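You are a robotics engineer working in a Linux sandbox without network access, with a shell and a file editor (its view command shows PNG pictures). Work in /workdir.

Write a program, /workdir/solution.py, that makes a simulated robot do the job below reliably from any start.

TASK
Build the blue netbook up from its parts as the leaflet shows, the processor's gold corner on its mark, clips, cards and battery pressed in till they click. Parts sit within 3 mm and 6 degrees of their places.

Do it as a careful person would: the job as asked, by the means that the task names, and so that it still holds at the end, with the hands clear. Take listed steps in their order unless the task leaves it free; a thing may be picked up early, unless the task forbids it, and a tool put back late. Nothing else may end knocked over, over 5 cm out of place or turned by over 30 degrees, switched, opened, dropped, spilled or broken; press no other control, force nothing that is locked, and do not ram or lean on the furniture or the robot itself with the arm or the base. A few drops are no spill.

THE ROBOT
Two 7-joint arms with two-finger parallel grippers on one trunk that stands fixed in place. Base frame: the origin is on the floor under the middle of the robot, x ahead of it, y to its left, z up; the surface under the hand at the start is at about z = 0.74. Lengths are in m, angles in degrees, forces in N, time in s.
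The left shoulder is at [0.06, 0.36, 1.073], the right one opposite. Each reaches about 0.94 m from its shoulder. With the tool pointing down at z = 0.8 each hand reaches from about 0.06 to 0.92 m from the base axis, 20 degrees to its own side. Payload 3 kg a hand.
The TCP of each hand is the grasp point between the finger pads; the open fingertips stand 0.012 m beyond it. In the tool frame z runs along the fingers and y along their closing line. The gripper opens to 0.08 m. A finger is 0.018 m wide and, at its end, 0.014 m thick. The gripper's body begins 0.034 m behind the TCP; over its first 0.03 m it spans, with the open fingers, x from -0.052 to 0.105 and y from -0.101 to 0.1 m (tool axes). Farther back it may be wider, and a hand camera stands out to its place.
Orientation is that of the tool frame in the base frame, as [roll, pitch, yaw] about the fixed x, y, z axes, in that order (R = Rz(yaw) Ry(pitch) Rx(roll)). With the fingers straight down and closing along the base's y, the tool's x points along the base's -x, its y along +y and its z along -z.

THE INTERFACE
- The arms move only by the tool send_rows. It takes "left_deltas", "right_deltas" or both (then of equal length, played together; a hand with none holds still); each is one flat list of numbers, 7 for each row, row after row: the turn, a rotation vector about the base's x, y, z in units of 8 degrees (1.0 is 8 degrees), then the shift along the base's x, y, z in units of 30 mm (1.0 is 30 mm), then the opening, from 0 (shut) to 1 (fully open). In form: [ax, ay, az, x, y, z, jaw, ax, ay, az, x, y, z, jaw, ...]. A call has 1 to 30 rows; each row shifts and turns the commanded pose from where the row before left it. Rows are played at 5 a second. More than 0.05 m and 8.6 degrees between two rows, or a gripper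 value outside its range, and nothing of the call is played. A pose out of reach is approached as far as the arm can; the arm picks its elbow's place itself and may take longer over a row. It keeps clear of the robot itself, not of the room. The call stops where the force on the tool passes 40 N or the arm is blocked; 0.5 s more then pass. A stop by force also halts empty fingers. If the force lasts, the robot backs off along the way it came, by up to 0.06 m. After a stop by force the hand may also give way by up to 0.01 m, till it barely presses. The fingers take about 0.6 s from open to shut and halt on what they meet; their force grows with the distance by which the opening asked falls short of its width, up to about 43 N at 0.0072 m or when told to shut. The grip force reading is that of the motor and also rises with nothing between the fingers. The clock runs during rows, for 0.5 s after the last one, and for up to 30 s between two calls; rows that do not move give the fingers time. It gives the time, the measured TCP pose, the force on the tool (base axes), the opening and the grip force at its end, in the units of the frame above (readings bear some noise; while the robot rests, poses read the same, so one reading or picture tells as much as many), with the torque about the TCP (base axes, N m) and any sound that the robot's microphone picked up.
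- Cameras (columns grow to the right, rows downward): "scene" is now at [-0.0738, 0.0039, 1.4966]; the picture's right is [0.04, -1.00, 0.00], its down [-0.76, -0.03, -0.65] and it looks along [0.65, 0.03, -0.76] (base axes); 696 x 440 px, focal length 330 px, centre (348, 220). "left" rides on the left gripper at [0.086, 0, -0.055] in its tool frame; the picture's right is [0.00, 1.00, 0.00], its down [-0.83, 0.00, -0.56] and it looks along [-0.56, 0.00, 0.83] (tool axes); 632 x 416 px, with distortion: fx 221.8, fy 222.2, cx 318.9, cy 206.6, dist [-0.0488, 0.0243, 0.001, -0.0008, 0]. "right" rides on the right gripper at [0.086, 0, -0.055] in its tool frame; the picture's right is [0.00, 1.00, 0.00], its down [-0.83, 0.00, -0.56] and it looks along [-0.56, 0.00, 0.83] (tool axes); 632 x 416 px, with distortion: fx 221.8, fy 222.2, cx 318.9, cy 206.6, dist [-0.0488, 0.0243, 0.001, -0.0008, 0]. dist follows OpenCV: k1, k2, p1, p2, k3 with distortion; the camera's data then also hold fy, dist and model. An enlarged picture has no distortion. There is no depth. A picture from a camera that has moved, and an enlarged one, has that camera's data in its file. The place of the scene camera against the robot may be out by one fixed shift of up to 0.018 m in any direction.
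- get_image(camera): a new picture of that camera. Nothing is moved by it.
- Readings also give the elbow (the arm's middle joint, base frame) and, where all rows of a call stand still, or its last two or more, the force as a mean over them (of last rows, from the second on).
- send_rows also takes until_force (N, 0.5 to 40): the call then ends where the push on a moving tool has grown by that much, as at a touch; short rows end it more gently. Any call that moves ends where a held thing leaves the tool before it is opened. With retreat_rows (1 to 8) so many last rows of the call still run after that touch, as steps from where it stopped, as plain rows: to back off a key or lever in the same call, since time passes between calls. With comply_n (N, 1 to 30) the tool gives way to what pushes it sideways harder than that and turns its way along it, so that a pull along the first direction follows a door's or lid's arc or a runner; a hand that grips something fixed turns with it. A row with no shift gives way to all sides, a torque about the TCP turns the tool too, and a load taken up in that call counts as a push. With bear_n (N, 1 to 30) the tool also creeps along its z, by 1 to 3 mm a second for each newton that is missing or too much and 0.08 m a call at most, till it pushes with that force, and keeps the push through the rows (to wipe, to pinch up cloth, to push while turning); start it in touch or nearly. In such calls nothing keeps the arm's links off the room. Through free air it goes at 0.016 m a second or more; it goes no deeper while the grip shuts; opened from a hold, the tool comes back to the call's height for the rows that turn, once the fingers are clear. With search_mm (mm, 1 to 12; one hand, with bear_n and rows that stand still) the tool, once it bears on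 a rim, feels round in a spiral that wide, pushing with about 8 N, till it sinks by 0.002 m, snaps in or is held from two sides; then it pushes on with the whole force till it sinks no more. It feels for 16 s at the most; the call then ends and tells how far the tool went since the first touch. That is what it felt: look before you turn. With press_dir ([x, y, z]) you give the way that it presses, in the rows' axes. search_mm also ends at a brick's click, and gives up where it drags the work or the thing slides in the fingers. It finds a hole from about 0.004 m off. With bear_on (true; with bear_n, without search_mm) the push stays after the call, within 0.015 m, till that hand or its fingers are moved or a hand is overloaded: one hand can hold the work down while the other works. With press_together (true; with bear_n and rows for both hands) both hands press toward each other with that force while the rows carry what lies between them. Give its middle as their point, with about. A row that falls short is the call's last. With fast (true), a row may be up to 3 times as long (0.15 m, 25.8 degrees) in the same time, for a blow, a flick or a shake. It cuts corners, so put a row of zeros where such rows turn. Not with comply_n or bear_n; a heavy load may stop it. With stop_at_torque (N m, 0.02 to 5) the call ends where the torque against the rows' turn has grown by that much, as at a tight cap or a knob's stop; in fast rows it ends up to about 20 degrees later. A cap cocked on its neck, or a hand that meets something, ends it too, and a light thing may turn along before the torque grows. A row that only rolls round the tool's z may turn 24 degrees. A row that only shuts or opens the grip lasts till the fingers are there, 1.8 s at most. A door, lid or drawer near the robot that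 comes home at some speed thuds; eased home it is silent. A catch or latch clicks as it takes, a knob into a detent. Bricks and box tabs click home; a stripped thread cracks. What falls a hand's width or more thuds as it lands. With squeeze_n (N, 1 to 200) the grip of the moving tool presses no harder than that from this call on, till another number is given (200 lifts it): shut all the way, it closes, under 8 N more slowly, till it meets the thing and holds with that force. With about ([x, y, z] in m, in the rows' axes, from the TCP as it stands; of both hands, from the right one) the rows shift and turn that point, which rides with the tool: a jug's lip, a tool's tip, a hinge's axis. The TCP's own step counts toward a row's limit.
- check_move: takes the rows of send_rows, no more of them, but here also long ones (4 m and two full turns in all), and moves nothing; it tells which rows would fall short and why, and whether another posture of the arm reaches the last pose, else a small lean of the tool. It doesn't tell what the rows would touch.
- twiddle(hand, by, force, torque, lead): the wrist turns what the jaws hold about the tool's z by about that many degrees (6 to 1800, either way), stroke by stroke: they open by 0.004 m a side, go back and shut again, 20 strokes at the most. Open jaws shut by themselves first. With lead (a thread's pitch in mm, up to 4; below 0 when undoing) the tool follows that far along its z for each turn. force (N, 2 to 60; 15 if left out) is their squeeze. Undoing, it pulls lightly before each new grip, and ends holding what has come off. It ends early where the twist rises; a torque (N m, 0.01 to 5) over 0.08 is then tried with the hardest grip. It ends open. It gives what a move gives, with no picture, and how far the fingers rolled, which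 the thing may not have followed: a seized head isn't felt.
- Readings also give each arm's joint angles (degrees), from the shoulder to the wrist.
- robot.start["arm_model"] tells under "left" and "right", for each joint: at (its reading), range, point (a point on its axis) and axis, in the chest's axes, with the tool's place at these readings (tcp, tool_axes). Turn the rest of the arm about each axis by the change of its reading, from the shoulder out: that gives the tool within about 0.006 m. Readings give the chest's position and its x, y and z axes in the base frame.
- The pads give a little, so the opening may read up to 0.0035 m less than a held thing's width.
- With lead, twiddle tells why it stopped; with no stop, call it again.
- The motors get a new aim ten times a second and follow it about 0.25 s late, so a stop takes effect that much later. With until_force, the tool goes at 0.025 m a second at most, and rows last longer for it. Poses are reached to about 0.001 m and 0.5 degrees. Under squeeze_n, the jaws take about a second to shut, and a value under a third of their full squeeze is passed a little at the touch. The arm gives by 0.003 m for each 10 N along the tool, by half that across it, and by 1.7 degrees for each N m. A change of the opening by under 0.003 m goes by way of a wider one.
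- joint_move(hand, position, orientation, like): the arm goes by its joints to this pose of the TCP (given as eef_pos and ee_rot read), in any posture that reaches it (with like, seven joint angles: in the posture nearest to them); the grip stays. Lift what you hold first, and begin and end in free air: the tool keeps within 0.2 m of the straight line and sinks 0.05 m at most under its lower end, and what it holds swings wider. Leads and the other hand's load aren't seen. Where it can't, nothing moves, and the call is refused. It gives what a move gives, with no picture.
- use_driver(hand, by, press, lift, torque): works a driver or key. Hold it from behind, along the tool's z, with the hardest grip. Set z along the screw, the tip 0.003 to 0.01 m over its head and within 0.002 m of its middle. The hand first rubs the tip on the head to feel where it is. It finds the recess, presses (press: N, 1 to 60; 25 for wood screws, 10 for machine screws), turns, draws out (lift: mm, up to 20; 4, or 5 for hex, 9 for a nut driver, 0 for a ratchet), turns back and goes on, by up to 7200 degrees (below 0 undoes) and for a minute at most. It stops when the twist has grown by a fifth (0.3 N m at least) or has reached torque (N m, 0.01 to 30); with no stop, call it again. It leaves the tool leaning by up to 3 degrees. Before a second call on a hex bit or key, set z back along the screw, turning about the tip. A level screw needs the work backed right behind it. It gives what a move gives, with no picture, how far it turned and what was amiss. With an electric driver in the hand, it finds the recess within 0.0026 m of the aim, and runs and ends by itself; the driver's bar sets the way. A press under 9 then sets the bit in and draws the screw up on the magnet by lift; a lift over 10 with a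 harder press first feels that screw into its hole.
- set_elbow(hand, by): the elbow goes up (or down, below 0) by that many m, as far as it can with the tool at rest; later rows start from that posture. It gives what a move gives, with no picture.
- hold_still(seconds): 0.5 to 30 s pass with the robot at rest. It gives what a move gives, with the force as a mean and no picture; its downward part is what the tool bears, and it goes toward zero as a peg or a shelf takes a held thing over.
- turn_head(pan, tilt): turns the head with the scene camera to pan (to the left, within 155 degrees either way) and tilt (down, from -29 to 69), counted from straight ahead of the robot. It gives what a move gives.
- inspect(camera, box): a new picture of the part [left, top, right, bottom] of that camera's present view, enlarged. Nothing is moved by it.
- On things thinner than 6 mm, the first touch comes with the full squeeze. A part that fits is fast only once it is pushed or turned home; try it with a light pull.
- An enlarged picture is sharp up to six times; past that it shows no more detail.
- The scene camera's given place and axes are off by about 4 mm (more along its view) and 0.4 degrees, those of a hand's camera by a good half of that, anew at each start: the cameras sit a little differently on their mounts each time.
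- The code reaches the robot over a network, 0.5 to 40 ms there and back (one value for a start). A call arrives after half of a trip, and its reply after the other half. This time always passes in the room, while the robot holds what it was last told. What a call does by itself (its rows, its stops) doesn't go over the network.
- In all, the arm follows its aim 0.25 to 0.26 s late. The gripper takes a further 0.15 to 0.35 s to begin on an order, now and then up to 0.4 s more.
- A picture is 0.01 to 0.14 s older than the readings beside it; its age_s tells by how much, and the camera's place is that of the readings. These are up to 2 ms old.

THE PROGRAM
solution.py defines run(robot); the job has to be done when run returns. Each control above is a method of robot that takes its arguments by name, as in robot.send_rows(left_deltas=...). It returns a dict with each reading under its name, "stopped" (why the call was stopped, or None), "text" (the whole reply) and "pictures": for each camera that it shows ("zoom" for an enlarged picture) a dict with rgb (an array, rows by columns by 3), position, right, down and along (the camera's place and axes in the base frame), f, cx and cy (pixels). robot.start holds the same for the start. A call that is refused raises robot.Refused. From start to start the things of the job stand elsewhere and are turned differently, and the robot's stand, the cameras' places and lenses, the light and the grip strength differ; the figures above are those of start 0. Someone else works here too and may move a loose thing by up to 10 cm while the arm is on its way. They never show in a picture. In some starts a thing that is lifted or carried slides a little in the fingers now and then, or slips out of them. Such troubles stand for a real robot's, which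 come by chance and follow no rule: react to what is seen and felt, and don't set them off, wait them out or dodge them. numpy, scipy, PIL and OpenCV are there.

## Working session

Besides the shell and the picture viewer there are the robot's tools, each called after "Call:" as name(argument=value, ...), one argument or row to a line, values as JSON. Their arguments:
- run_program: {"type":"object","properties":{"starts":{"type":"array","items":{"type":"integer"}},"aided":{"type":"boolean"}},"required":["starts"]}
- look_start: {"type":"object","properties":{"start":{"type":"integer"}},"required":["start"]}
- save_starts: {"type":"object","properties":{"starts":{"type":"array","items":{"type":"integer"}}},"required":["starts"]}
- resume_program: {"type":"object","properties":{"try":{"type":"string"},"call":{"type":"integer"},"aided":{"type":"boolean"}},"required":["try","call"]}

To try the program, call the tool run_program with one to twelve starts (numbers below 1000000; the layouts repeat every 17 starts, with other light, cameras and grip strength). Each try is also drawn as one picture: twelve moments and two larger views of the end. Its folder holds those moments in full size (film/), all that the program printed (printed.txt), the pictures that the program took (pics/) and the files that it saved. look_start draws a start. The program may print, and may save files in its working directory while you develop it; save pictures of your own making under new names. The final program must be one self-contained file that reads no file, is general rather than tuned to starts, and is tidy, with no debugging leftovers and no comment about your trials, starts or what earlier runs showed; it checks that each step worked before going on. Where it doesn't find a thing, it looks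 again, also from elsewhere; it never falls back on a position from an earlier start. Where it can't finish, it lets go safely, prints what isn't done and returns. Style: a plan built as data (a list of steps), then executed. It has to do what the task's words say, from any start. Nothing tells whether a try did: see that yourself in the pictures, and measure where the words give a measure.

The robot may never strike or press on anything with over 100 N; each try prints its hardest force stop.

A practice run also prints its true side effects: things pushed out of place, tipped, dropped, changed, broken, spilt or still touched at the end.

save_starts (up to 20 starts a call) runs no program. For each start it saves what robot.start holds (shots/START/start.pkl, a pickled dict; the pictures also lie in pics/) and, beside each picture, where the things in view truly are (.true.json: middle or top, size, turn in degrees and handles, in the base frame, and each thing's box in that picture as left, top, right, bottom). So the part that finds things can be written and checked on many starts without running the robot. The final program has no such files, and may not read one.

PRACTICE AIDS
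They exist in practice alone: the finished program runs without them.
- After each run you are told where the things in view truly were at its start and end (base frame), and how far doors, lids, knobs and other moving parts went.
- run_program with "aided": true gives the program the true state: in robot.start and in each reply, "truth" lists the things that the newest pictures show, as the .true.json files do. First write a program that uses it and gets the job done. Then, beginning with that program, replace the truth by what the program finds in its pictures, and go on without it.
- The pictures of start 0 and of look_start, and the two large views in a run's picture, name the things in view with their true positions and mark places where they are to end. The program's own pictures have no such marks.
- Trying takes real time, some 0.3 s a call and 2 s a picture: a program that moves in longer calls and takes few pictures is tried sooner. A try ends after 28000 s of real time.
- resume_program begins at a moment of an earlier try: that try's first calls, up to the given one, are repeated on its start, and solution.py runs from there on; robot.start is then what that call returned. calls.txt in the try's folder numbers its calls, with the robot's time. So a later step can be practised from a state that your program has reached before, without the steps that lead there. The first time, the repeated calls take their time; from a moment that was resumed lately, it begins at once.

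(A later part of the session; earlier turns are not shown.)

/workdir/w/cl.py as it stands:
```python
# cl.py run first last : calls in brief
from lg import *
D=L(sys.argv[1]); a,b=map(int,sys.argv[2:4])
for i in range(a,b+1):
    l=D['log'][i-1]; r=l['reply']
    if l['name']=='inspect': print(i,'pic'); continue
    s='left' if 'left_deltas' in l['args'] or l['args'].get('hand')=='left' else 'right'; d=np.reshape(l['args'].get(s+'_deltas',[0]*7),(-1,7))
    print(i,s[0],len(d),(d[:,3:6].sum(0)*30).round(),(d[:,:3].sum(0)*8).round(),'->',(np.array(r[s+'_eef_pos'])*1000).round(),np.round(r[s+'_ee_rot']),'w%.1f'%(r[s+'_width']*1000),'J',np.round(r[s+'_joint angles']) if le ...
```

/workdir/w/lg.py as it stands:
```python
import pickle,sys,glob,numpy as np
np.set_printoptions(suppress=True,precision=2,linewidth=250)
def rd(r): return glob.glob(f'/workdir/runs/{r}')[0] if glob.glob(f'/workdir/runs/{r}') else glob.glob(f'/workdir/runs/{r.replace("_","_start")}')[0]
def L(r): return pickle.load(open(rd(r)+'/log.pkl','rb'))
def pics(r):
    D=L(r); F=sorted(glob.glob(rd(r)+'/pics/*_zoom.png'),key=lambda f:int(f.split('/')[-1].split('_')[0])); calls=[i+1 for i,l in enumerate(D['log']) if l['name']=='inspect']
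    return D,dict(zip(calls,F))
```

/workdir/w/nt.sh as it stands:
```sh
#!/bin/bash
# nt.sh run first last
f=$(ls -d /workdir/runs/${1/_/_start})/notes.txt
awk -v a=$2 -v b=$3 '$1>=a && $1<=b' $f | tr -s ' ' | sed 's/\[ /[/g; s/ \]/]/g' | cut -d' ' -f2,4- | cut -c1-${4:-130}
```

Call:
run_program(
  starts=[0,2,3,5,9,12],
)

```text
start 0: the program ran to its end; ended at 1344 s after 891 calls; force stops 0; side effects: none; picture: runs/020_start0/film.png
truly, at the start (base frame, m): blue netbook chassis middle [0.514, 0.105, 0.753], turned -151.0 degrees; green main board middle [0.73, 0.097, 0.758], turned -92.0 degrees; netbook processor middle [0.609, -0.142, 0.753], turned -113.0 degrees; blower fan middle [0.671, 0.388, 0.745], turned 138.0 degrees; blower fan middle [0.636, 0.297, 0.745], turned -97.0 degrees; copper heat sink middle [0.507, 0.366, 0.746], turned 6.0 degrees; purple usb board middle [0.563, -0.248, 0.755], turned -113.0 degrees; yellow clock cell middle [0.586, -0.195, 0.753], turned -113.0 degrees; grey netbook speaker middle [0.72, -0.181, 0.745], turned 168.0 degrees; grey netbook speaker middle [0.822, -0.213, 0.745], turned 136.0 degrees; red retaining clip middle [0.739, -0.138, 0.743], turned 15.0 degrees; red retaining clip middle [0.716, -0.049, 0.743], turned 76.0 degrees; blue memory module middle [0.5, -0.106, 0.753], turned -113.0 degrees; blue memory module middle [0.463, -0.193, 0.753], turned -113.0 degrees; black storage card middle [0.554, -0.126, 0.753], turned -113.0 degrees; red wireless card middle [0.518, -0.209, 0.753], turned -113.0 degrees
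truly, at the end (base frame, m): blue netbook chassis middle [0.52, 0.111, 0.753], turned -150.0 degrees; green main board middle [0.516, 0.119, 0.758], turned -150.0 degrees; netbook processor middle [0.516, 0.119, 0.757], turned -150.0 degrees; blower fan middle [0.509, 0.05, 0.755], turned -150.0 degrees; blower fan middle [0.579, 0.091, 0.755], turned -150.0 degrees; copper heat sink middle [0.536, 0.084, 0.757], turned -150.0 degrees; purple usb board middle [0.641, 0.107, 0.76], turned -150.0 degrees; yellow clock cell middle [0.625, 0.133, 0.76], turned -53.0 degrees; grey netbook speaker middle [0.578, 0.221, 0.755], turned 30.0 degrees; grey netbook speaker middle [0.397, 0.115, 0.755], turned -149.0 degrees; red retaining clip middle [0.493, 0.106, 0.764], turned 60.0 degrees; red retaining clip middle [0.538, 0.132, 0.764], turned 136.0 degrees; blue memory module middle [0.579, 0.149, 0.758], turned -150.0 degrees; blue memory module middle [0.459, 0.079, 0.758], turned -150.0 degrees; black storage card middle [0.467, 0.003, 0.762], turned -150.0 degrees; red wireless card middle [0.451, 0.03, 0.762], turned -150.0 degrees
processor: the processor slipped out of the fingers
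processor: the processor wasn't gripped
fan: the fan slipped out of the fingers
storage card: the storage card slipped out of the fingers
All the parts are in.
real 2274 cpu 365 calls 891

start 2: the program ran to its end; ended at 1433 s after 955 calls; force stops 0; side effects: none; picture: runs/020_start2/film.png
truly, at the start (base frame, m): blue netbook chassis middle [0.631, 0.058, 0.753], turned -91.0 degrees; green main board middle [0.795, 0.306, 0.758], turned -90.0 degrees; netbook processor middle [0.658, -0.138, 0.753], turned -87.0 degrees; blower fan middle [0.904, 0.335, 0.745], turned -74.0 degrees; blower fan middle [0.725, 0.275, 0.745], turned -84.0 degrees; copper heat sink middle [0.588, 0.31, 0.746], turned 31.0 degrees; purple usb board middle [0.664, -0.254, 0.755], turned -87.0 degrees; yellow clock cell middle [0.661, -0.196, 0.753], turned -87.0 degrees; grey netbook speaker middle [0.792, -0.195, 0.745], turned -79.0 degrees; grey netbook speaker middle [0.803, -0.108, 0.745], turned -20.0 degrees; red retaining clip middle [0.563, -0.311, 0.743], turned -100.0 degrees; blue memory module middle [0.545, -0.155, 0.753], turned -87.0 degrees; blue memory module middle [0.549, -0.249, 0.753], turned -87.0 degrees; black storage card middle [0.601, -0.149, 0.753], turned -87.0 degrees; red wireless card middle [0.606, -0.239, 0.753], turned -87.0 degrees; slim netbook battery middle [0.817, 0.295, 0.745], turned -90.0 degrees
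truly, at the end (base frame, m): blue netbook chassis middle [0.634, 0.058, 0.753], turned -91.0 degrees; green main board middle [0.625, 0.058, 0.758], turned -91.0 degrees; netbook processor middle [0.625, 0.059, 0.757], turned -91.0 degrees; blower fan middle [0.68, 0.018, 0.755], turned -90.0 degrees; blower fan middle [0.682, 0.098, 0.755], turned -91.0 degrees; copper heat sink middle [0.665, 0.058, 0.757], turned -91.0 degrees; purple usb board middle [0.7, 0.16, 0.76], turned -91.0 degrees; yellow clock cell middle [0.67, 0.16, 0.76], turned -102.0 degrees; grey netbook speaker middle [0.567, -0.045, 0.755], turned -91.0 degrees; grey netbook speaker middle [0.57, 0.164, 0.755], turned 89.0 degrees; red retaining clip middle [0.624, 0.033, 0.764], turned 138.0 degrees; red retaining clip middle [0.625, 0.084, 0.764], turned 74.0 degrees; blue memory module middle [0.632, 0.128, 0.758], turned -91.0 degrees; blue memory module middle [0.629, -0.012, 0.758], turned -91.0 degrees; black storage card middle [0.698, -0.044, 0.762], turned -91.0 degrees; red wireless card middle [0.667, -0.043, 0.762], turned -91.0 degrees
fan: the fan can't be got at
memory module: the memory module slipped out of the fingers
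All the parts are in.
real 2431 cpu 397 calls 955

start 3: the program ran to its end; ended at 652 s after 367 calls; force stops 0; side effects: none; picture: runs/020_start3/film.png
truly, at the start (base frame, m): blue netbook chassis middle [0.539, 0.035, 0.753], turned 159.0 degrees; green main board middle [0.767, -0.089, 0.755], turned -101.0 degrees; netbook processor middle [0.69, -0.144, 0.753], turned -89.0 degrees; blower fan middle [0.734, 0.39, 0.745], turned 95.0 degrees; blower fan middle [0.736, 0.236, 0.745], turned -70.0 degrees; copper heat sink middle [0.558, 0.277, 0.75], turned -106.0 degrees; purple usb board middle [0.693, -0.26, 0.755], turned -89.0 degrees; yellow clock cell middle [0.692, -0.202, 0.753], turned -89.0 degrees; grey netbook speaker middle [0.815, -0.27, 0.745], turned -138.0 degrees; grey netbook speaker middle [0.827, -0.342, 0.745], turned -86.0 degrees; red retaining clip middle [0.435, -0.23, 0.743], turned -103.0 degrees; red retaining clip middle [0.85, -0.186, 0.743], turned -179.0 degrees; blue memory module middle [0.576, -0.158, 0.753], turned -89.0 degrees; blue memory module middle [0.579, -0.252, 0.753], turned -89.0 degrees; black storage card middle [0.633, -0.154, 0.753], turned -89.0 degrees; red wireless card middle [0.636, -0.244, 0.753], turned -89.0 degrees
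truly, at the end (base frame, m): blue netbook chassis middle [0.531, 0.049, 0.753], turned 160.0 degrees; green main board middle [0.534, 0.058, 0.758], turned 160.0 degrees; netbook processor middle [0.581, -0.021, 0.755], turned -147.0 degrees; blower fan middle [0.734, 0.39, 0.745], turned 95.0 degrees; blower fan middle [0.736, 0.236, 0.745], turned -70.0 degrees; copper heat sink middle [0.558, 0.277, 0.75], turned -106.0 degrees; purple usb board middle [0.693, -0.26, 0.755], turned -89.0 degrees; yellow clock cell middle [0.692, -0.202, 0.753], turned -89.0 degrees; grey netbook speaker middle [0.815, -0.27, 0.745], turned -138.0 degrees; grey netbook speaker middle [0.827, -0.342, 0.745], turned -86.0 degrees; red retaining clip middle [0.435, -0.23, 0.743], turned -103.0 degrees; red retaining clip middle [0.85, -0.186, 0.743], turned -179.0 degrees; blue memory module middle [0.576, -0.158, 0.753], turned -89.0 degrees; blue memory module middle [0.579, -0.252, 0.753], turned -89.0 degrees; black storage card middle [0.633, -0.154, 0.753], turned -89.0 degrees; red wireless card middle [0.636, -0.244, 0.753], turned -89.0 degrees
main board: the main board slipped out of the fingers
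processor: the processor slipped out of the fingers
processor: the processor wasn't gripped
processor: the processor wasn't gripped
processor: the processor wasn't gripped
processor: the processor wasn't gripped
processor: the processor wasn't gripped
processor: the processor wasn't gripped
processor: the processor wasn't gripped
processor: the processor wasn't gripped
processor: the processor wasn't gripped
processor: the processor wasn't gripped
Not put in: processor, fan, fan, heat sink, clip, clip, memory module, memory module, wireless card, storage card, clock cell, USB board, speaker, speaker, battery
real 1226 cpu 283 calls 367

start 5: the program ran to its end; ended at 1226 s after 833 calls; force stops 0; side effects: none; picture: runs/020_start5/film.png
truly, at the start (base frame, m): blue netbook chassis middle [0.5, 0.038, 0.753], turned -164.0 degrees; green main board middle [0.717, 0.084, 0.754], turned 92.0 degrees; netbook processor middle [0.635, -0.169, 0.753], turned -83.0 degrees; blower fan middle [0.67, 0.396, 0.745], turned -161.0 degrees; blower fan middle [0.664, 0.282, 0.745], turned -61.0 degrees; copper heat sink middle [0.514, 0.331, 0.746], turned -135.0 degrees; purple usb board middle [0.648, -0.284, 0.755], turned -83.0 degrees; yellow clock cell middle [0.641, -0.226, 0.753], turned -83.0 degrees; grey netbook speaker middle [0.726, -0.221, 0.745], turned 23.0 degrees; grey netbook speaker middle [0.832, -0.27, 0.745], turned -10.0 degrees; red retaining clip middle [0.437, -0.123, 0.743], turned 74.0 degrees; red retaining clip middle [0.779, -0.219, 0.743], turned -66.0 degrees; blue memory module middle [0.523, -0.193, 0.753], turned -83.0 degrees; blue memory module middle [0.533, -0.286, 0.753], turned -83.0 degrees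; black storage card middle [0.579, -0.183, 0.753], turned -83.0 degrees; red wireless card middle [0.589, -0.273, 0.753], turned -83.0 degrees
truly, at the end (base frame, m): blue netbook chassis middle [0.502, 0.035, 0.753], turned -163.0 degrees; green main board middle [0.5, 0.045, 0.758], turned -163.0 degrees; netbook processor middle [0.5, 0.044, 0.757], turned -163.0 degrees; blower fan middle [0.477, -0.021, 0.755], turned -163.0 degrees; blower fan middle [0.554, 0.002, 0.755], turned -163.0 degrees; copper heat sink middle [0.511, 0.006, 0.757], turned -163.0 degrees; purple usb board middle [0.619, 0.004, 0.76], turned -163.0 degrees; yellow clock cell middle [0.61, 0.032, 0.76], turned 113.0 degrees; grey netbook speaker middle [0.583, 0.129, 0.755], turned -163.0 degrees; grey netbook speaker middle [0.382, 0.068, 0.755], turned 17.0 degrees; red retaining clip middle [0.524, 0.052, 0.764], turned 122.0 degrees; red retaining clip middle [0.475, 0.037, 0.764], turned -20.0 degrees; blue memory module middle [0.568, 0.059, 0.758], turned -163.0 degrees; blue memory module middle [0.434, 0.018, 0.758], turned -163.0 degrees; black storage card middle [0.425, -0.058, 0.762], turned -163.0 degrees; red wireless card middle [0.416, -0.028, 0.762], turned -163.0 degrees
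heat sink: the heat sink slipped out of the fingers
memory module: the memory module slipped out of the fingers
storage card: the storage card slipped out of the fingers
USB board: the USB board slipped out of the fingers
All the parts are in.
real 2146 cpu 330 calls 833

start 9: the program ran to its end; ended at 1155 s after 759 calls; force stops 0; side effects: none; picture: runs/020_start9/film.png
truly, at the start (base frame, m): blue netbook chassis middle [0.455, 0.01, 0.753], turned 176.0 degrees; green main board middle [0.734, 0.029, 0.758], turned -101.0 degrees; netbook processor middle [0.656, -0.152, 0.753], turned -90.0 degrees; blower fan middle [0.673, 0.281, 0.745], turned 151.0 degrees; blower fan middle [0.637, 0.172, 0.745], turned -88.0 degrees; copper heat sink middle [0.429, 0.256, 0.749], turned -15.0 degrees; purple usb board middle [0.657, -0.268, 0.755], turned -90.0 degrees; yellow clock cell middle [0.657, -0.21, 0.753], turned -90.0 degrees; grey netbook speaker middle [0.403, -0.157, 0.745], turned 121.0 degrees; grey netbook speaker middle [0.812, -0.35, 0.745], turned -108.0 degrees; red retaining clip middle [0.698, -0.37, 0.743], turned -152.0 degrees; red retaining clip middle [0.635, -0.08, 0.743], turned -44.0 degrees; blue memory module middle [0.542, -0.164, 0.753], turned -90.0 degrees; blue memory module middle [0.543, -0.258, 0.753], turned -90.0 degrees; black storage card middle [0.599, -0.161, 0.753], turned -90.0 degrees; red wireless card middle [0.6, -0.251, 0.753], turned -90.0 degrees
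truly, at the end (base frame, m): blue netbook chassis middle [0.458, 0.009, 0.753], turned 177.0 degrees; green main board middle [0.459, 0.018, 0.758], turned 177.0 degrees; netbook processor middle [0.459, 0.019, 0.757], turned 177.0 degrees; blower fan middle [0.415, -0.035, 0.755], turned 176.0 degrees; blower fan middle [0.495, -0.04, 0.755], turned 176.0 degrees; copper heat sink middle [0.456, -0.022, 0.757], turned 176.0 degrees; purple usb board middle [0.556, -0.061, 0.76], turned 177.0 degrees; yellow clock cell middle [0.558, -0.031, 0.76], turned -62.0 degrees; grey netbook speaker middle [0.567, 0.069, 0.755], turned 177.0 degrees; grey netbook speaker middle [0.357, 0.081, 0.755], turned -3.0 degrees; red retaining clip middle [0.433, 0.02, 0.764], turned -126.0 degrees; red retaining clip middle [0.485, 0.017, 0.764], turned 132.0 degrees; blue memory module middle [0.528, 0.008, 0.758], turned 177.0 degrees; blue memory module middle [0.388, 0.016, 0.758], turned 177.0 degrees; black storage card middle [0.353, -0.051, 0.762], turned 177.0 degrees; red wireless card middle [0.355, -0.02, 0.762], turned 177.0 degrees
fan: the fan slipped out of the fingers
memory module: the memory module slipped out of the fingers
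USB board: the USB board slipped out of the fingers
All the parts are in.
real 1971 cpu 331 calls 759

start 12: the program ran to its end; ended at 1533 s after 994 calls; force stops 0; side effects: none; picture: runs/020_start12/film.png
truly, at the start (base frame, m): blue netbook chassis middle [0.547, 0.049, 0.753], turned -179.0 degrees; green main board middle [0.791, -0.021, 0.758], turned -85.0 degrees; netbook processor middle [0.66, -0.096, 0.753], turned -81.0 degrees; blower fan middle [0.642, 0.294, 0.745], turned -102.0 degrees; blower fan middle [0.785, 0.194, 0.745], turned -85.0 degrees; copper heat sink middle [0.433, 0.238, 0.747], turned -89.0 degrees; purple usb board middle [0.678, -0.21, 0.755], turned -81.0 degrees; yellow clock cell middle [0.669, -0.153, 0.753], turned -81.0 degrees; grey netbook speaker middle [0.851, -0.189, 0.745], turned 174.0 degrees; grey netbook speaker middle [0.767, -0.276, 0.745], turned 34.0 degrees; red retaining clip middle [0.775, -0.167, 0.743], turned 32.0 degrees; red retaining clip middle [0.511, -0.286, 0.743], turned -70.0 degrees; blue memory module middle [0.549, -0.124, 0.753], turned -81.0 degrees; blue memory module middle [0.564, -0.217, 0.753], turned -81.0 degrees; black storage card middle [0.605, -0.112, 0.753], turned -81.0 degrees; red wireless card middle [0.619, -0.201, 0.753], turned -81.0 degrees
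truly, at the end (base frame, m): blue netbook chassis middle [0.552, 0.047, 0.753], turned 180.0 degrees; green main board middle [0.552, 0.057, 0.758], turned 180.0 degrees; netbook processor middle [0.552, 0.057, 0.757], turned 179.0 degrees; blower fan middle [0.511, 0.001, 0.755], turned 180.0 degrees; blower fan middle [0.591, 0.0, 0.755], turned 180.0 degrees; copper heat sink middle [0.552, 0.016, 0.757], turned 179.0 degrees; purple usb board middle [0.654, -0.018, 0.76], turned 180.0 degrees; yellow clock cell middle [0.653, 0.013, 0.76], turned -53.0 degrees; grey netbook speaker middle [0.657, 0.113, 0.755], turned -1.0 degrees; grey netbook speaker middle [0.447, 0.113, 0.755], turned 180.0 degrees; red retaining clip middle [0.578, 0.057, 0.764], turned 65.0 degrees; red retaining clip middle [0.526, 0.057, 0.764], turned 35.0 degrees; blue memory module middle [0.622, 0.05, 0.758], turned 179.0 degrees; blue memory module middle [0.482, 0.051, 0.758], turned 180.0 degrees; black storage card middle [0.45, -0.018, 0.762], turned 180.0 degrees; red wireless card middle [0.45, 0.013, 0.762], turned 179.0 degrees
main board: the main board slipped out of the fingers
wireless card: the wireless card slipped out of the fingers
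wireless card: the wireless card slipped out of the fingers
wireless card: the wireless card slipped out of the fingers
USB board: the USB board slipped out of the fingers
USB board: the USB board slipped out of the fingers
USB board: the USB board slipped out of the fingers
speaker: the speaker slipped out of the fingers
All the parts are in.
real 2556 cpu 441 calls 994
```

```bash
cd /workdir/w && export OMP_NUM_THREADS=1 && ./nt.sh 020_3 165 290 150 | head -50
```

```text
166 follow 0.86 [-0.23 -0.35 0.03]
166 examine processor right 0.93 [595.38 -41.71 15.29 7.23 -28.67 -144.91] 22.15
166 drag right 22.00 [-34.64 20. 0.]
170 touch [-35.3 -17.44 0.41 -0.04 -0.04 0.13] [-0.2 0.1 1.3] 0
171 slid [-1.97 0.32 -9.27 -0.44 0.06 -0.17] [3. -1.9 3.5] 0
181 follow 0.87 [3.47 -1.23 -0.01]
181 examine processor right 0.14 [567.34 -15.88 12.44 -11.21 -18.09 -57.55] 20.39
187 seek processor 1.76 [587. -35. 753. 6. -18. -147.]
195 follow 0.88 [-0.08 0.07 -0.02]
195 examine processor right 0.90 [586.35 -34.81 13.68 4.95 -19.97 -147.14] 15.32
195 move right 1.84 (0, 0, 1.2, 0, 30) 8.00 0 0
198 three [586.36 -34.77 13.72 4.89 -20.01 -147.24]
198 close 0.90 [-0.07 -0.03 -0.03] 13.71
202 grip True 7.90 [-0.19 -0.85 3.58 -0.02 -0.25 -0.05] [-0.2 -0.1 0.5]
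204 SETBACK the processor wasn't gripped
212 follow 0.84 [1.33 -1.43 -0.02]
212 examine processor right 0.88 [585.55 -32.87 14.08 4.91 -20.69 -146.91] 15.84
212 move left 4.72 (0, 0, 1.2, 0, 30) 8.00 0 0
218 three [585.69 -32.69 14.01 5.06 -20.55 -147.09]
218 close 0.95 [-0.09 -0.05 -0.1] 14.00
221 grip True 7.70 [-1.1 -0.88 3.6 -0.2 -0.06 0.14] [0.7 0.1 -0.1]
223 SETBACK the processor wasn't gripped
231 follow 0.90 [0.84 -0.88 0.16]
231 examine processor left 0.93 [585.27 -31.41 13.88 5.4 -20.81 -147.11] 16.01
231 move left 7.92 (0, 0, 1.2, 0, 30) 8.00 0 0
234 three [585.25 -31.41 13.8 5.43 -20.78 -147.16]
234 close 0.97 [0.11 -0.03 -0.06] 13.79
237 grip True 7.90 [-1.45 -0.57 3.98 -0.07 0.17 0.17] [-0.4 0.3 -0.7]
239 SETBACK the processor wasn't gripped
247 follow 0.88 [0.73 -0.64 0.08]
247 examine processor left 0.90 [584.69 -30.46 14.44 4.89 -21.08 -146.96] 16.12
247 move right 10.76 (0, 0, 1.2, 0, 30) 8.00 0 0
253 three [584.58 -30.48 14.36 4.9 -21.03 -146.89]
253 close 0.94 [0.19 -0.06 -0.13] 14.35
259 grip True -29.80 [-0.66 -0.92 3.19 0.14 -0.06 0.11] [0.5 -0.1 0.5]
261 SETBACK the processor wasn't gripped
269 follow 0.83 [-0.18 0.2 0.12]
269 examine processor right 0.89 [585.06 -30.46 13.61 4.73 -20.26 -146.73] 15.52
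269 move right 13.88 (0, 0, 1.2, 0, 30) 8.00 0 0
272 three [585.06 -30.46 13.55 5.17 -20.17 -146.81]
272 close 0.90 [0.02 0. -0.04] 13.55
275 grip True 7.80 [0.21 -2.08 3.59 -0.04 0.12 0.17] [0.6 -0.1 0.3]
277 SETBACK the processor wasn't gripped
285 follow 0.82 [1.44 -1.21 -0.01]
285 examine processor right 0.76 [584.03 -28.66 13.88 5.84 -19.83 -147.13] 15.39
285 move left 16.61 (0, 0, 1.2, 0, 30) 8.00 0 0
```

```bash
cd /workdir/w && export OMP_NUM_THREADS=1 && ./nt.sh 020_3 120 166 150; python3 ov.py 020_3 166:proc 195:proc p198 p218; grep -o "^.*send_rows" /dev/null; python3 cl.py 020_3 198 204
```

```text
122 in hand 0.79 [0.08 -0.06 0.33 0.15 -0.02 0.11]
122 follow 0.93 [0.1 0.18 0.02]
124 lower 0 [0.28 0.42 0.34 0.06 0.15 0.02] [0.3 -0.2 -0.3] 0
134 follow 0.91 [0.3 -0.27 -0.01]
134 examine main board right 0.86 [542.41 44.51 12.01 -0.2 -1.06 159.16] 0.76
134 seat main board [-0.05 0.03 0.41 -0.76 -0. -0.02] True
134 STEP processor (0, 0, 3.6)
140 examine processor right 0.90 [690.22 -144.48 10.99 -0.04 0.9 -88.57] 0.82
140 move right 0.60 (0, 0, 1.2, 0, 30) 0.00 0 0.60
144 three [690.31 -144.46 11. -0.24 0.5 -88.58]
144 close 0.89 [-0.01 0.09 -0.09] 11.00
148 grip False -1.10 [1.17 0.46 0.5 -0. -0. -0.23] [0.8 0.1 0.1]
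151 INJECT processor [592. -20. 787.]
152 SETBACK the processor slipped out of the fingers
158 seek processor 1.74 [595. -42. 756. 6. -28. -145.]
166 follow 0.86 [-0.23 -0.35 0.03]
166 examine processor right 0.93 [595.38 -41.71 15.29 7.23 -28.67 -144.91] 22.15
166 drag right 22.00 [-34.64 20. 0.]
198 pic
199 r 3 [ -0.  -1. -21.] [-0. -0. -0.] -> [583. -32. 778.] [-164.   -8. -151.] w37.9 J    
200 r 1 [ 1.  0. -1.] [0. 0. 0.] -> [584. -33. 776.] [-164.   -8. -151.] w37.9 J    
201 r 1 [0. 1. 1.] [0. 0. 0.] -> [584. -32. 777.] [-164.   -8. -151.] w37.9 J    
202 r 9 [ 0.  0. -9.] [0. 0. 0.] -> [584. -32. 772.] [-164.   -8. -151.] w37.9 J  stopped in row 8 (right hand): the force on the tool changed by as muc  
203 r 1 [0. 0. 0.] [0. 0. 0.] -> [584. -32. 772.] [-165.   -8. -151.] w41.6 J    
204 r 5 [ 0.  0. 35.] [0. 0. 0.] -> [584. -32. 806.] [-164.   -8. -151.] w41.8 J    
```

View /workdir/w/a.png

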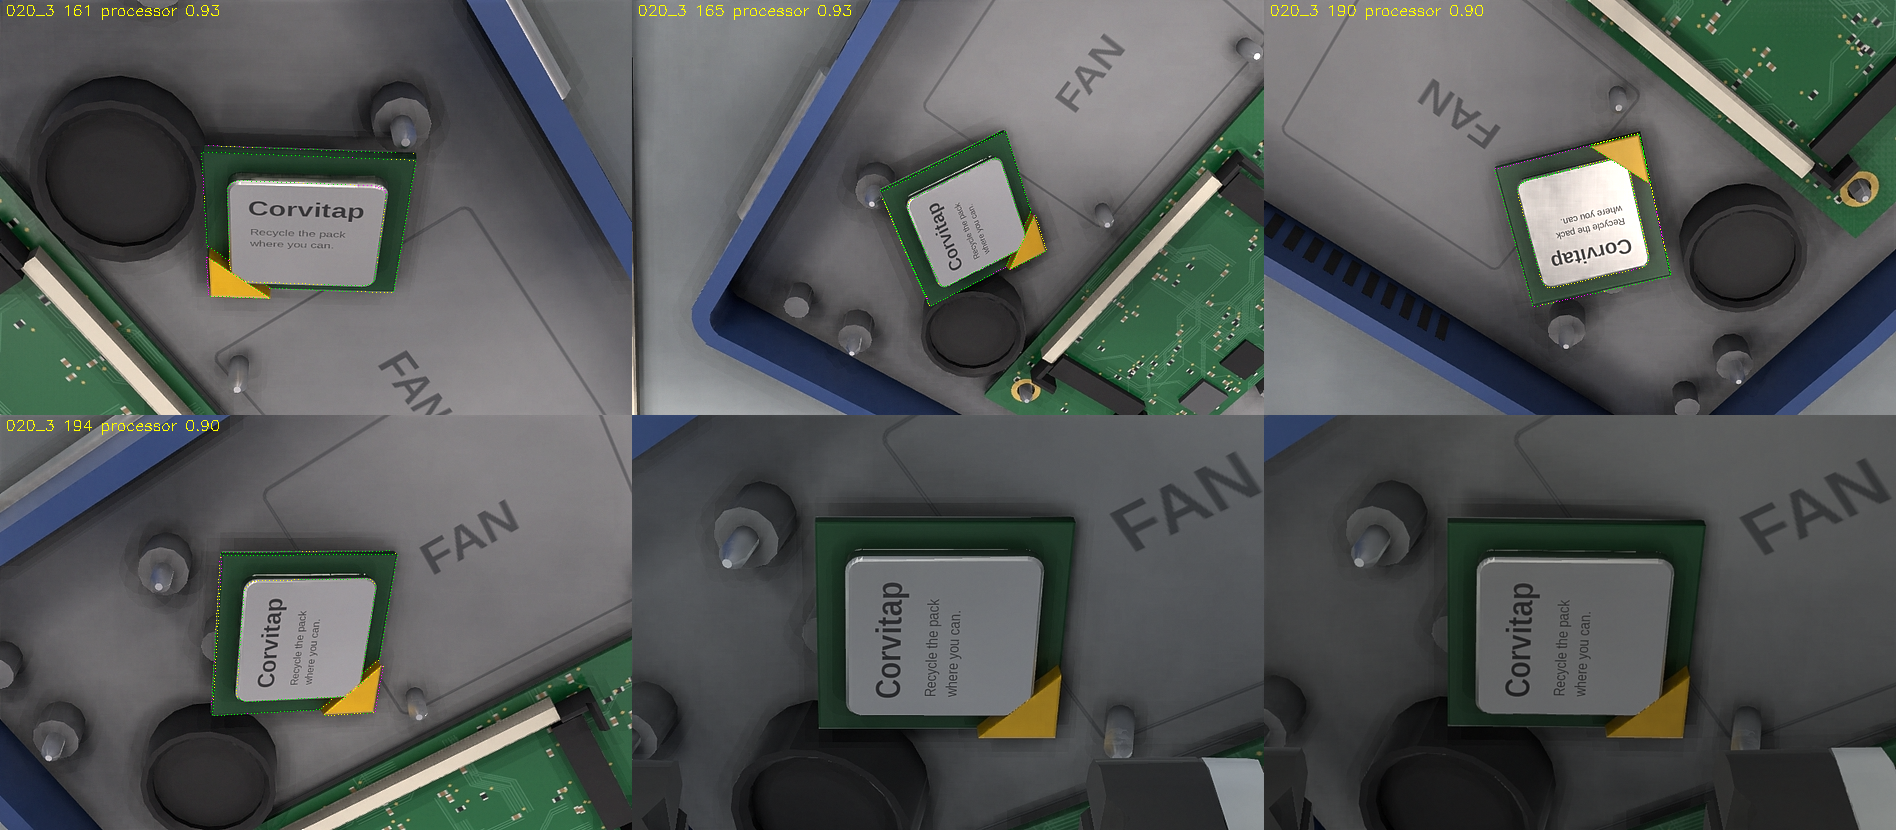

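```bash
cd /workdir/w && for r in ../runs/020_*; do echo == $r; grep -E -A3 "INJECT|slipped" $r/notes.txt | grep -E "INJECT|slipped|seek|examine" | tr -s ' ' | sed 's/\[ /[/g; s/SETBACK the//; s/slipped out of the fingers/SLIP/' | cut -c1-100 | grep -v seek; done; ./nt.sh 020_0 125 175; ./nt.sh 020_2 150 290 | grep -v "seen\|follow\|in hand"
```

```text
== ../runs/020_start0
 132 210 INJECT processor [530. 64. 786.]
 133 213  processor SLIP
 145 249 examine processor right 0.98 [555.96 -1.08 -0.29 -0.21 0.33 -133.78] 0.31
 281 426 INJECT fan [570. 180. 792.]
 282 430  fan SLIP
 296 475 examine fan left 0.80 [593.03 222.4 18.08 -18.25 -9.06 172.44] 13.46
 581 872 INJECT storage card [476. -23. 786.]
 582 874  storage card SLIP
 594 907 examine storage card right 0.76 [523.88 -56.02 1.04 -3.6 -4.96 -157.35] 4.37
== ../runs/020_start12
 90 145 INJECT main board [642. 27. 794.]
 91 148  main board SLIP
 105 181 examine main board right 0.81 [675.61 16.12 26.97 -0.06 0.13 -129.52] 0.11
 457 670 INJECT wireless card [472. -17. 786.]
 458 671  wireless card SLIP
 470 703 examine wireless card right 0.96 [503.42 -86.35 -0.09 -0.51 -0.11 -97.27] 0.46
 480 719 INJECT wireless card [458. -7. 789.]
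 481 720  wireless card SLIP
 496 756 examine wireless card right 0.87 [468.61 -26.7 22.47 -1.21 0.15 -177.45] 0.79
 528 810 INJECT wireless card [459. -41. 785.]
 529 810  wireless card SLIP
 541 842 examine wireless card right 0.92 [464.88 -67.3 -0.41 -0.49 0.47 94.75] 0.60
 726 1069  USB board SLIP
 738 1101 examine USB board right 0.86 [676.08 -197.54 11.22 10.03 13.45 -87.26] 15.19
 749 1122 INJECT USB board [666. -90. 798.]
 750 1124  USB board SLIP
 762 1156 examine USB board right 0.88 [670.78 -117.41 7.47 -5.61 26.48 -154.31] 19.49
 775 1174 INJECT USB board [661. -40. 793.]
 776 1175  USB board SLIP
 788 1208 examine USB board right 0.85 [663.06 -72.86 6.23 1.78 -36.79 -163.6 ] 25.23
 838 1278 INJECT speaker [662. 114. 819.]
 839 1280  speaker SLIP
 856 1318 examine speaker left 0.83 [673.73 80.09 18.68 -6.6 -7.27 16.79] 9.78
== ../runs/020_start2
 516 825 INJECT memory module [626. -10. 785.]
 517 828  memory module SLIP
 531 862 examine memory module right 0.87 [570.45 -10.02 14.92 -7.87 -6.16 -97.93] 8.82
== ../runs/020_start3
 88 149 INJECT main board [607. 6. 799.]
 89 152  main board SLIP
 103 185 examine main board right 0.84 [648.95 -19.03 24.48 -0.54 -8.96 -154.15] 6.50
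 151 251 INJECT processor [592. -20. 787.]
 152 253  processor SLIP
 166 290 examine processor right 0.93 [595.38 -41.71 15.29 7.23 -28.67 -144.91] 22.15
== ../runs/020_start5
 252 363 INJECT heat sink [516. 8. 805.]
 253 364  heat sink SLIP
 267 390 examine heat sink left 0.72 [490.2 148.3 10.48 -2.12 -17.51 -153.1 ] 12.81
 450 644 INJECT memory module [438. 6. 788.]
 451 646  memory module SLIP
 465 679 examine memory module right 0.90 [440.61 -9.76 21.98 3.81 3.17 155.29] 3.57
 554 806 INJECT storage card [463. -90. 786.]
 555 808  storage card SLIP
 567 838 examine storage card right 0.94 [483.04 -103.99 0.31 -0.84 1.04 -127.4 ] 1.08
 657 960 INJECT USB board [622. -219. 787.]
 658 961  USB board SLIP
 670 991 examine USB board right 0.78 [632.22 -240.66 8.86 24.93 -4.13 -20.01] 25.14
== ../runs/020_start9
 173 275 INJECT fan [536. 25. 788.]
 174 279  fan SLIP
 188 325 examine fan left 0.77 [551.86 49.43 18.34 -3.99 -1. -142.92] 3.13
 376 597 INJECT memory module [528. -18. 811.]
 377 599  memory module SLIP
 391 631 examine memory module right 0.91 [531.94 -48.02 20.54 -0.31 1.06 176.8 ] 0.71
 591 914 INJECT USB board [565. -80. 814.]
 592 916  USB board SLIP
 604 949 examine USB board right 0.75 [573.25 -108.62 2.28 -0.33 -6.78 -161.9 ] 4.74
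129 grip False -0.90 [-0.13 -0.06 -1. -0.1 -0.2 0.11] [-0.2 0.2 -0.5]
132 INJECT processor [530. 64. 786.]
133 SETBACK the processor slipped out of the fingers
139 seek processor 1.45 [556. -1. 741. -0. 4. -134.]
145 examine processor right 0.98 [555.96 -1.08 -0.29 -0.21 0.33 -133.78] 0.31
145 move right 3.64 (0, 0, 1.2, 90, 30) 8.00 0 1.72
149 three [555.95 -1.12 -0.29 -0.21 -0.08 -133.74]
149 close 0.91 [0.07 0.29 -0.] -0.00
151 grip True 8.00 [1.12 -0.85 6.37 0.31 -0. 0.04] [0.7 0.2 0.5]
153 SETBACK the processor wasn't gripped
160 examine processor right 0.93 [555.9 -1.18 -0.35 -0.38 0.19 -133.45] 0.34
160 move left 6.44 (0, 0, 1.2, 90, 30) 8.00 0 1.72
167 three [555.88 -1.26 -0.17 -0.36 0.14 -133.59]
167 close 0.94 [0.02 -0.15 0.06] 0.00
171 grip False -1.20 [-0.91 -0.75 0.24 0.21 -0. -0.07] [0. -0.7 0.5]
158 examine processor right 0.94 [621.22 57.78 15.49 -0.16 -0.41 -92.18] 0.39
158 seat processor [0.14 0.33 0.29 0.15 -0.36 -0.77] True
158 STEP fan (-40, 46.9, 10)
167 examine fan left 0.84 [725.03 274.87 -0.4 0.12 -0.05 -84.2] 0.12
167 move left 0.00 (0, 2, 4, 90, 52) 0.00 0 0
171 three [725.06 274.92 -0.16 0.11 -0.08 -84.18]
171 close 0.83 [-0.01 -0.04 -0.01] -0.00
175 grip False -0.40 [-1.35 1.17 -0.5 -0.2 -0.2 -0.01] [-0.6 -0.5 -0.5]
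187 lower 0 [-1.17 0.83 5.46 -0.12 -0.12 -0.11] [0.9 -1.2 -0.4] 0
188 lower 0 [-1.08 -0.35 -0.04 -0.12 -0.02 -0.11] [0. -0.7 0.4] 0
198 examine fan left 0.89 [678.14 97.4 10.12 -0.03 0.07 -91.9] 0.07
198 seat fan [0.65 0. 0.11 -0.07 0.03 -0.79] True
198 STEP fan (40, 46.9, 10)
204 examine fan left 0.87 [904.07 334.84 -0.08 0.08 0.11 -73.84] 0.13
210 seek chassis 1.57 [630. 59. 740. -0. 0. -91.]
257 SETBACK the fan can't be got at
266 examine fan left 0.87 [903.9 334.78 -0.02 -0.04 0.13 -73.89] 0.12
272 examine battery left 0.90 [812.11 295.23 -0.37 0.37 -0.7 -89.97] 0.72
272 relay battery left 1.96 (-25, 0, 5, 0, 42) 8.00 [385. 140. 740. -0. -0. -90.]
276 three [811.94 295.2 -0.1 0.26 -0.34 -89.91]
276 close 0.72 [1.09 -0.07 -0.01] -0.00
283 grip False -0.50 [-0.38 -0.27 0.42 0.29 0.2 -0.08] [-0.2 0.4 0.3]
```

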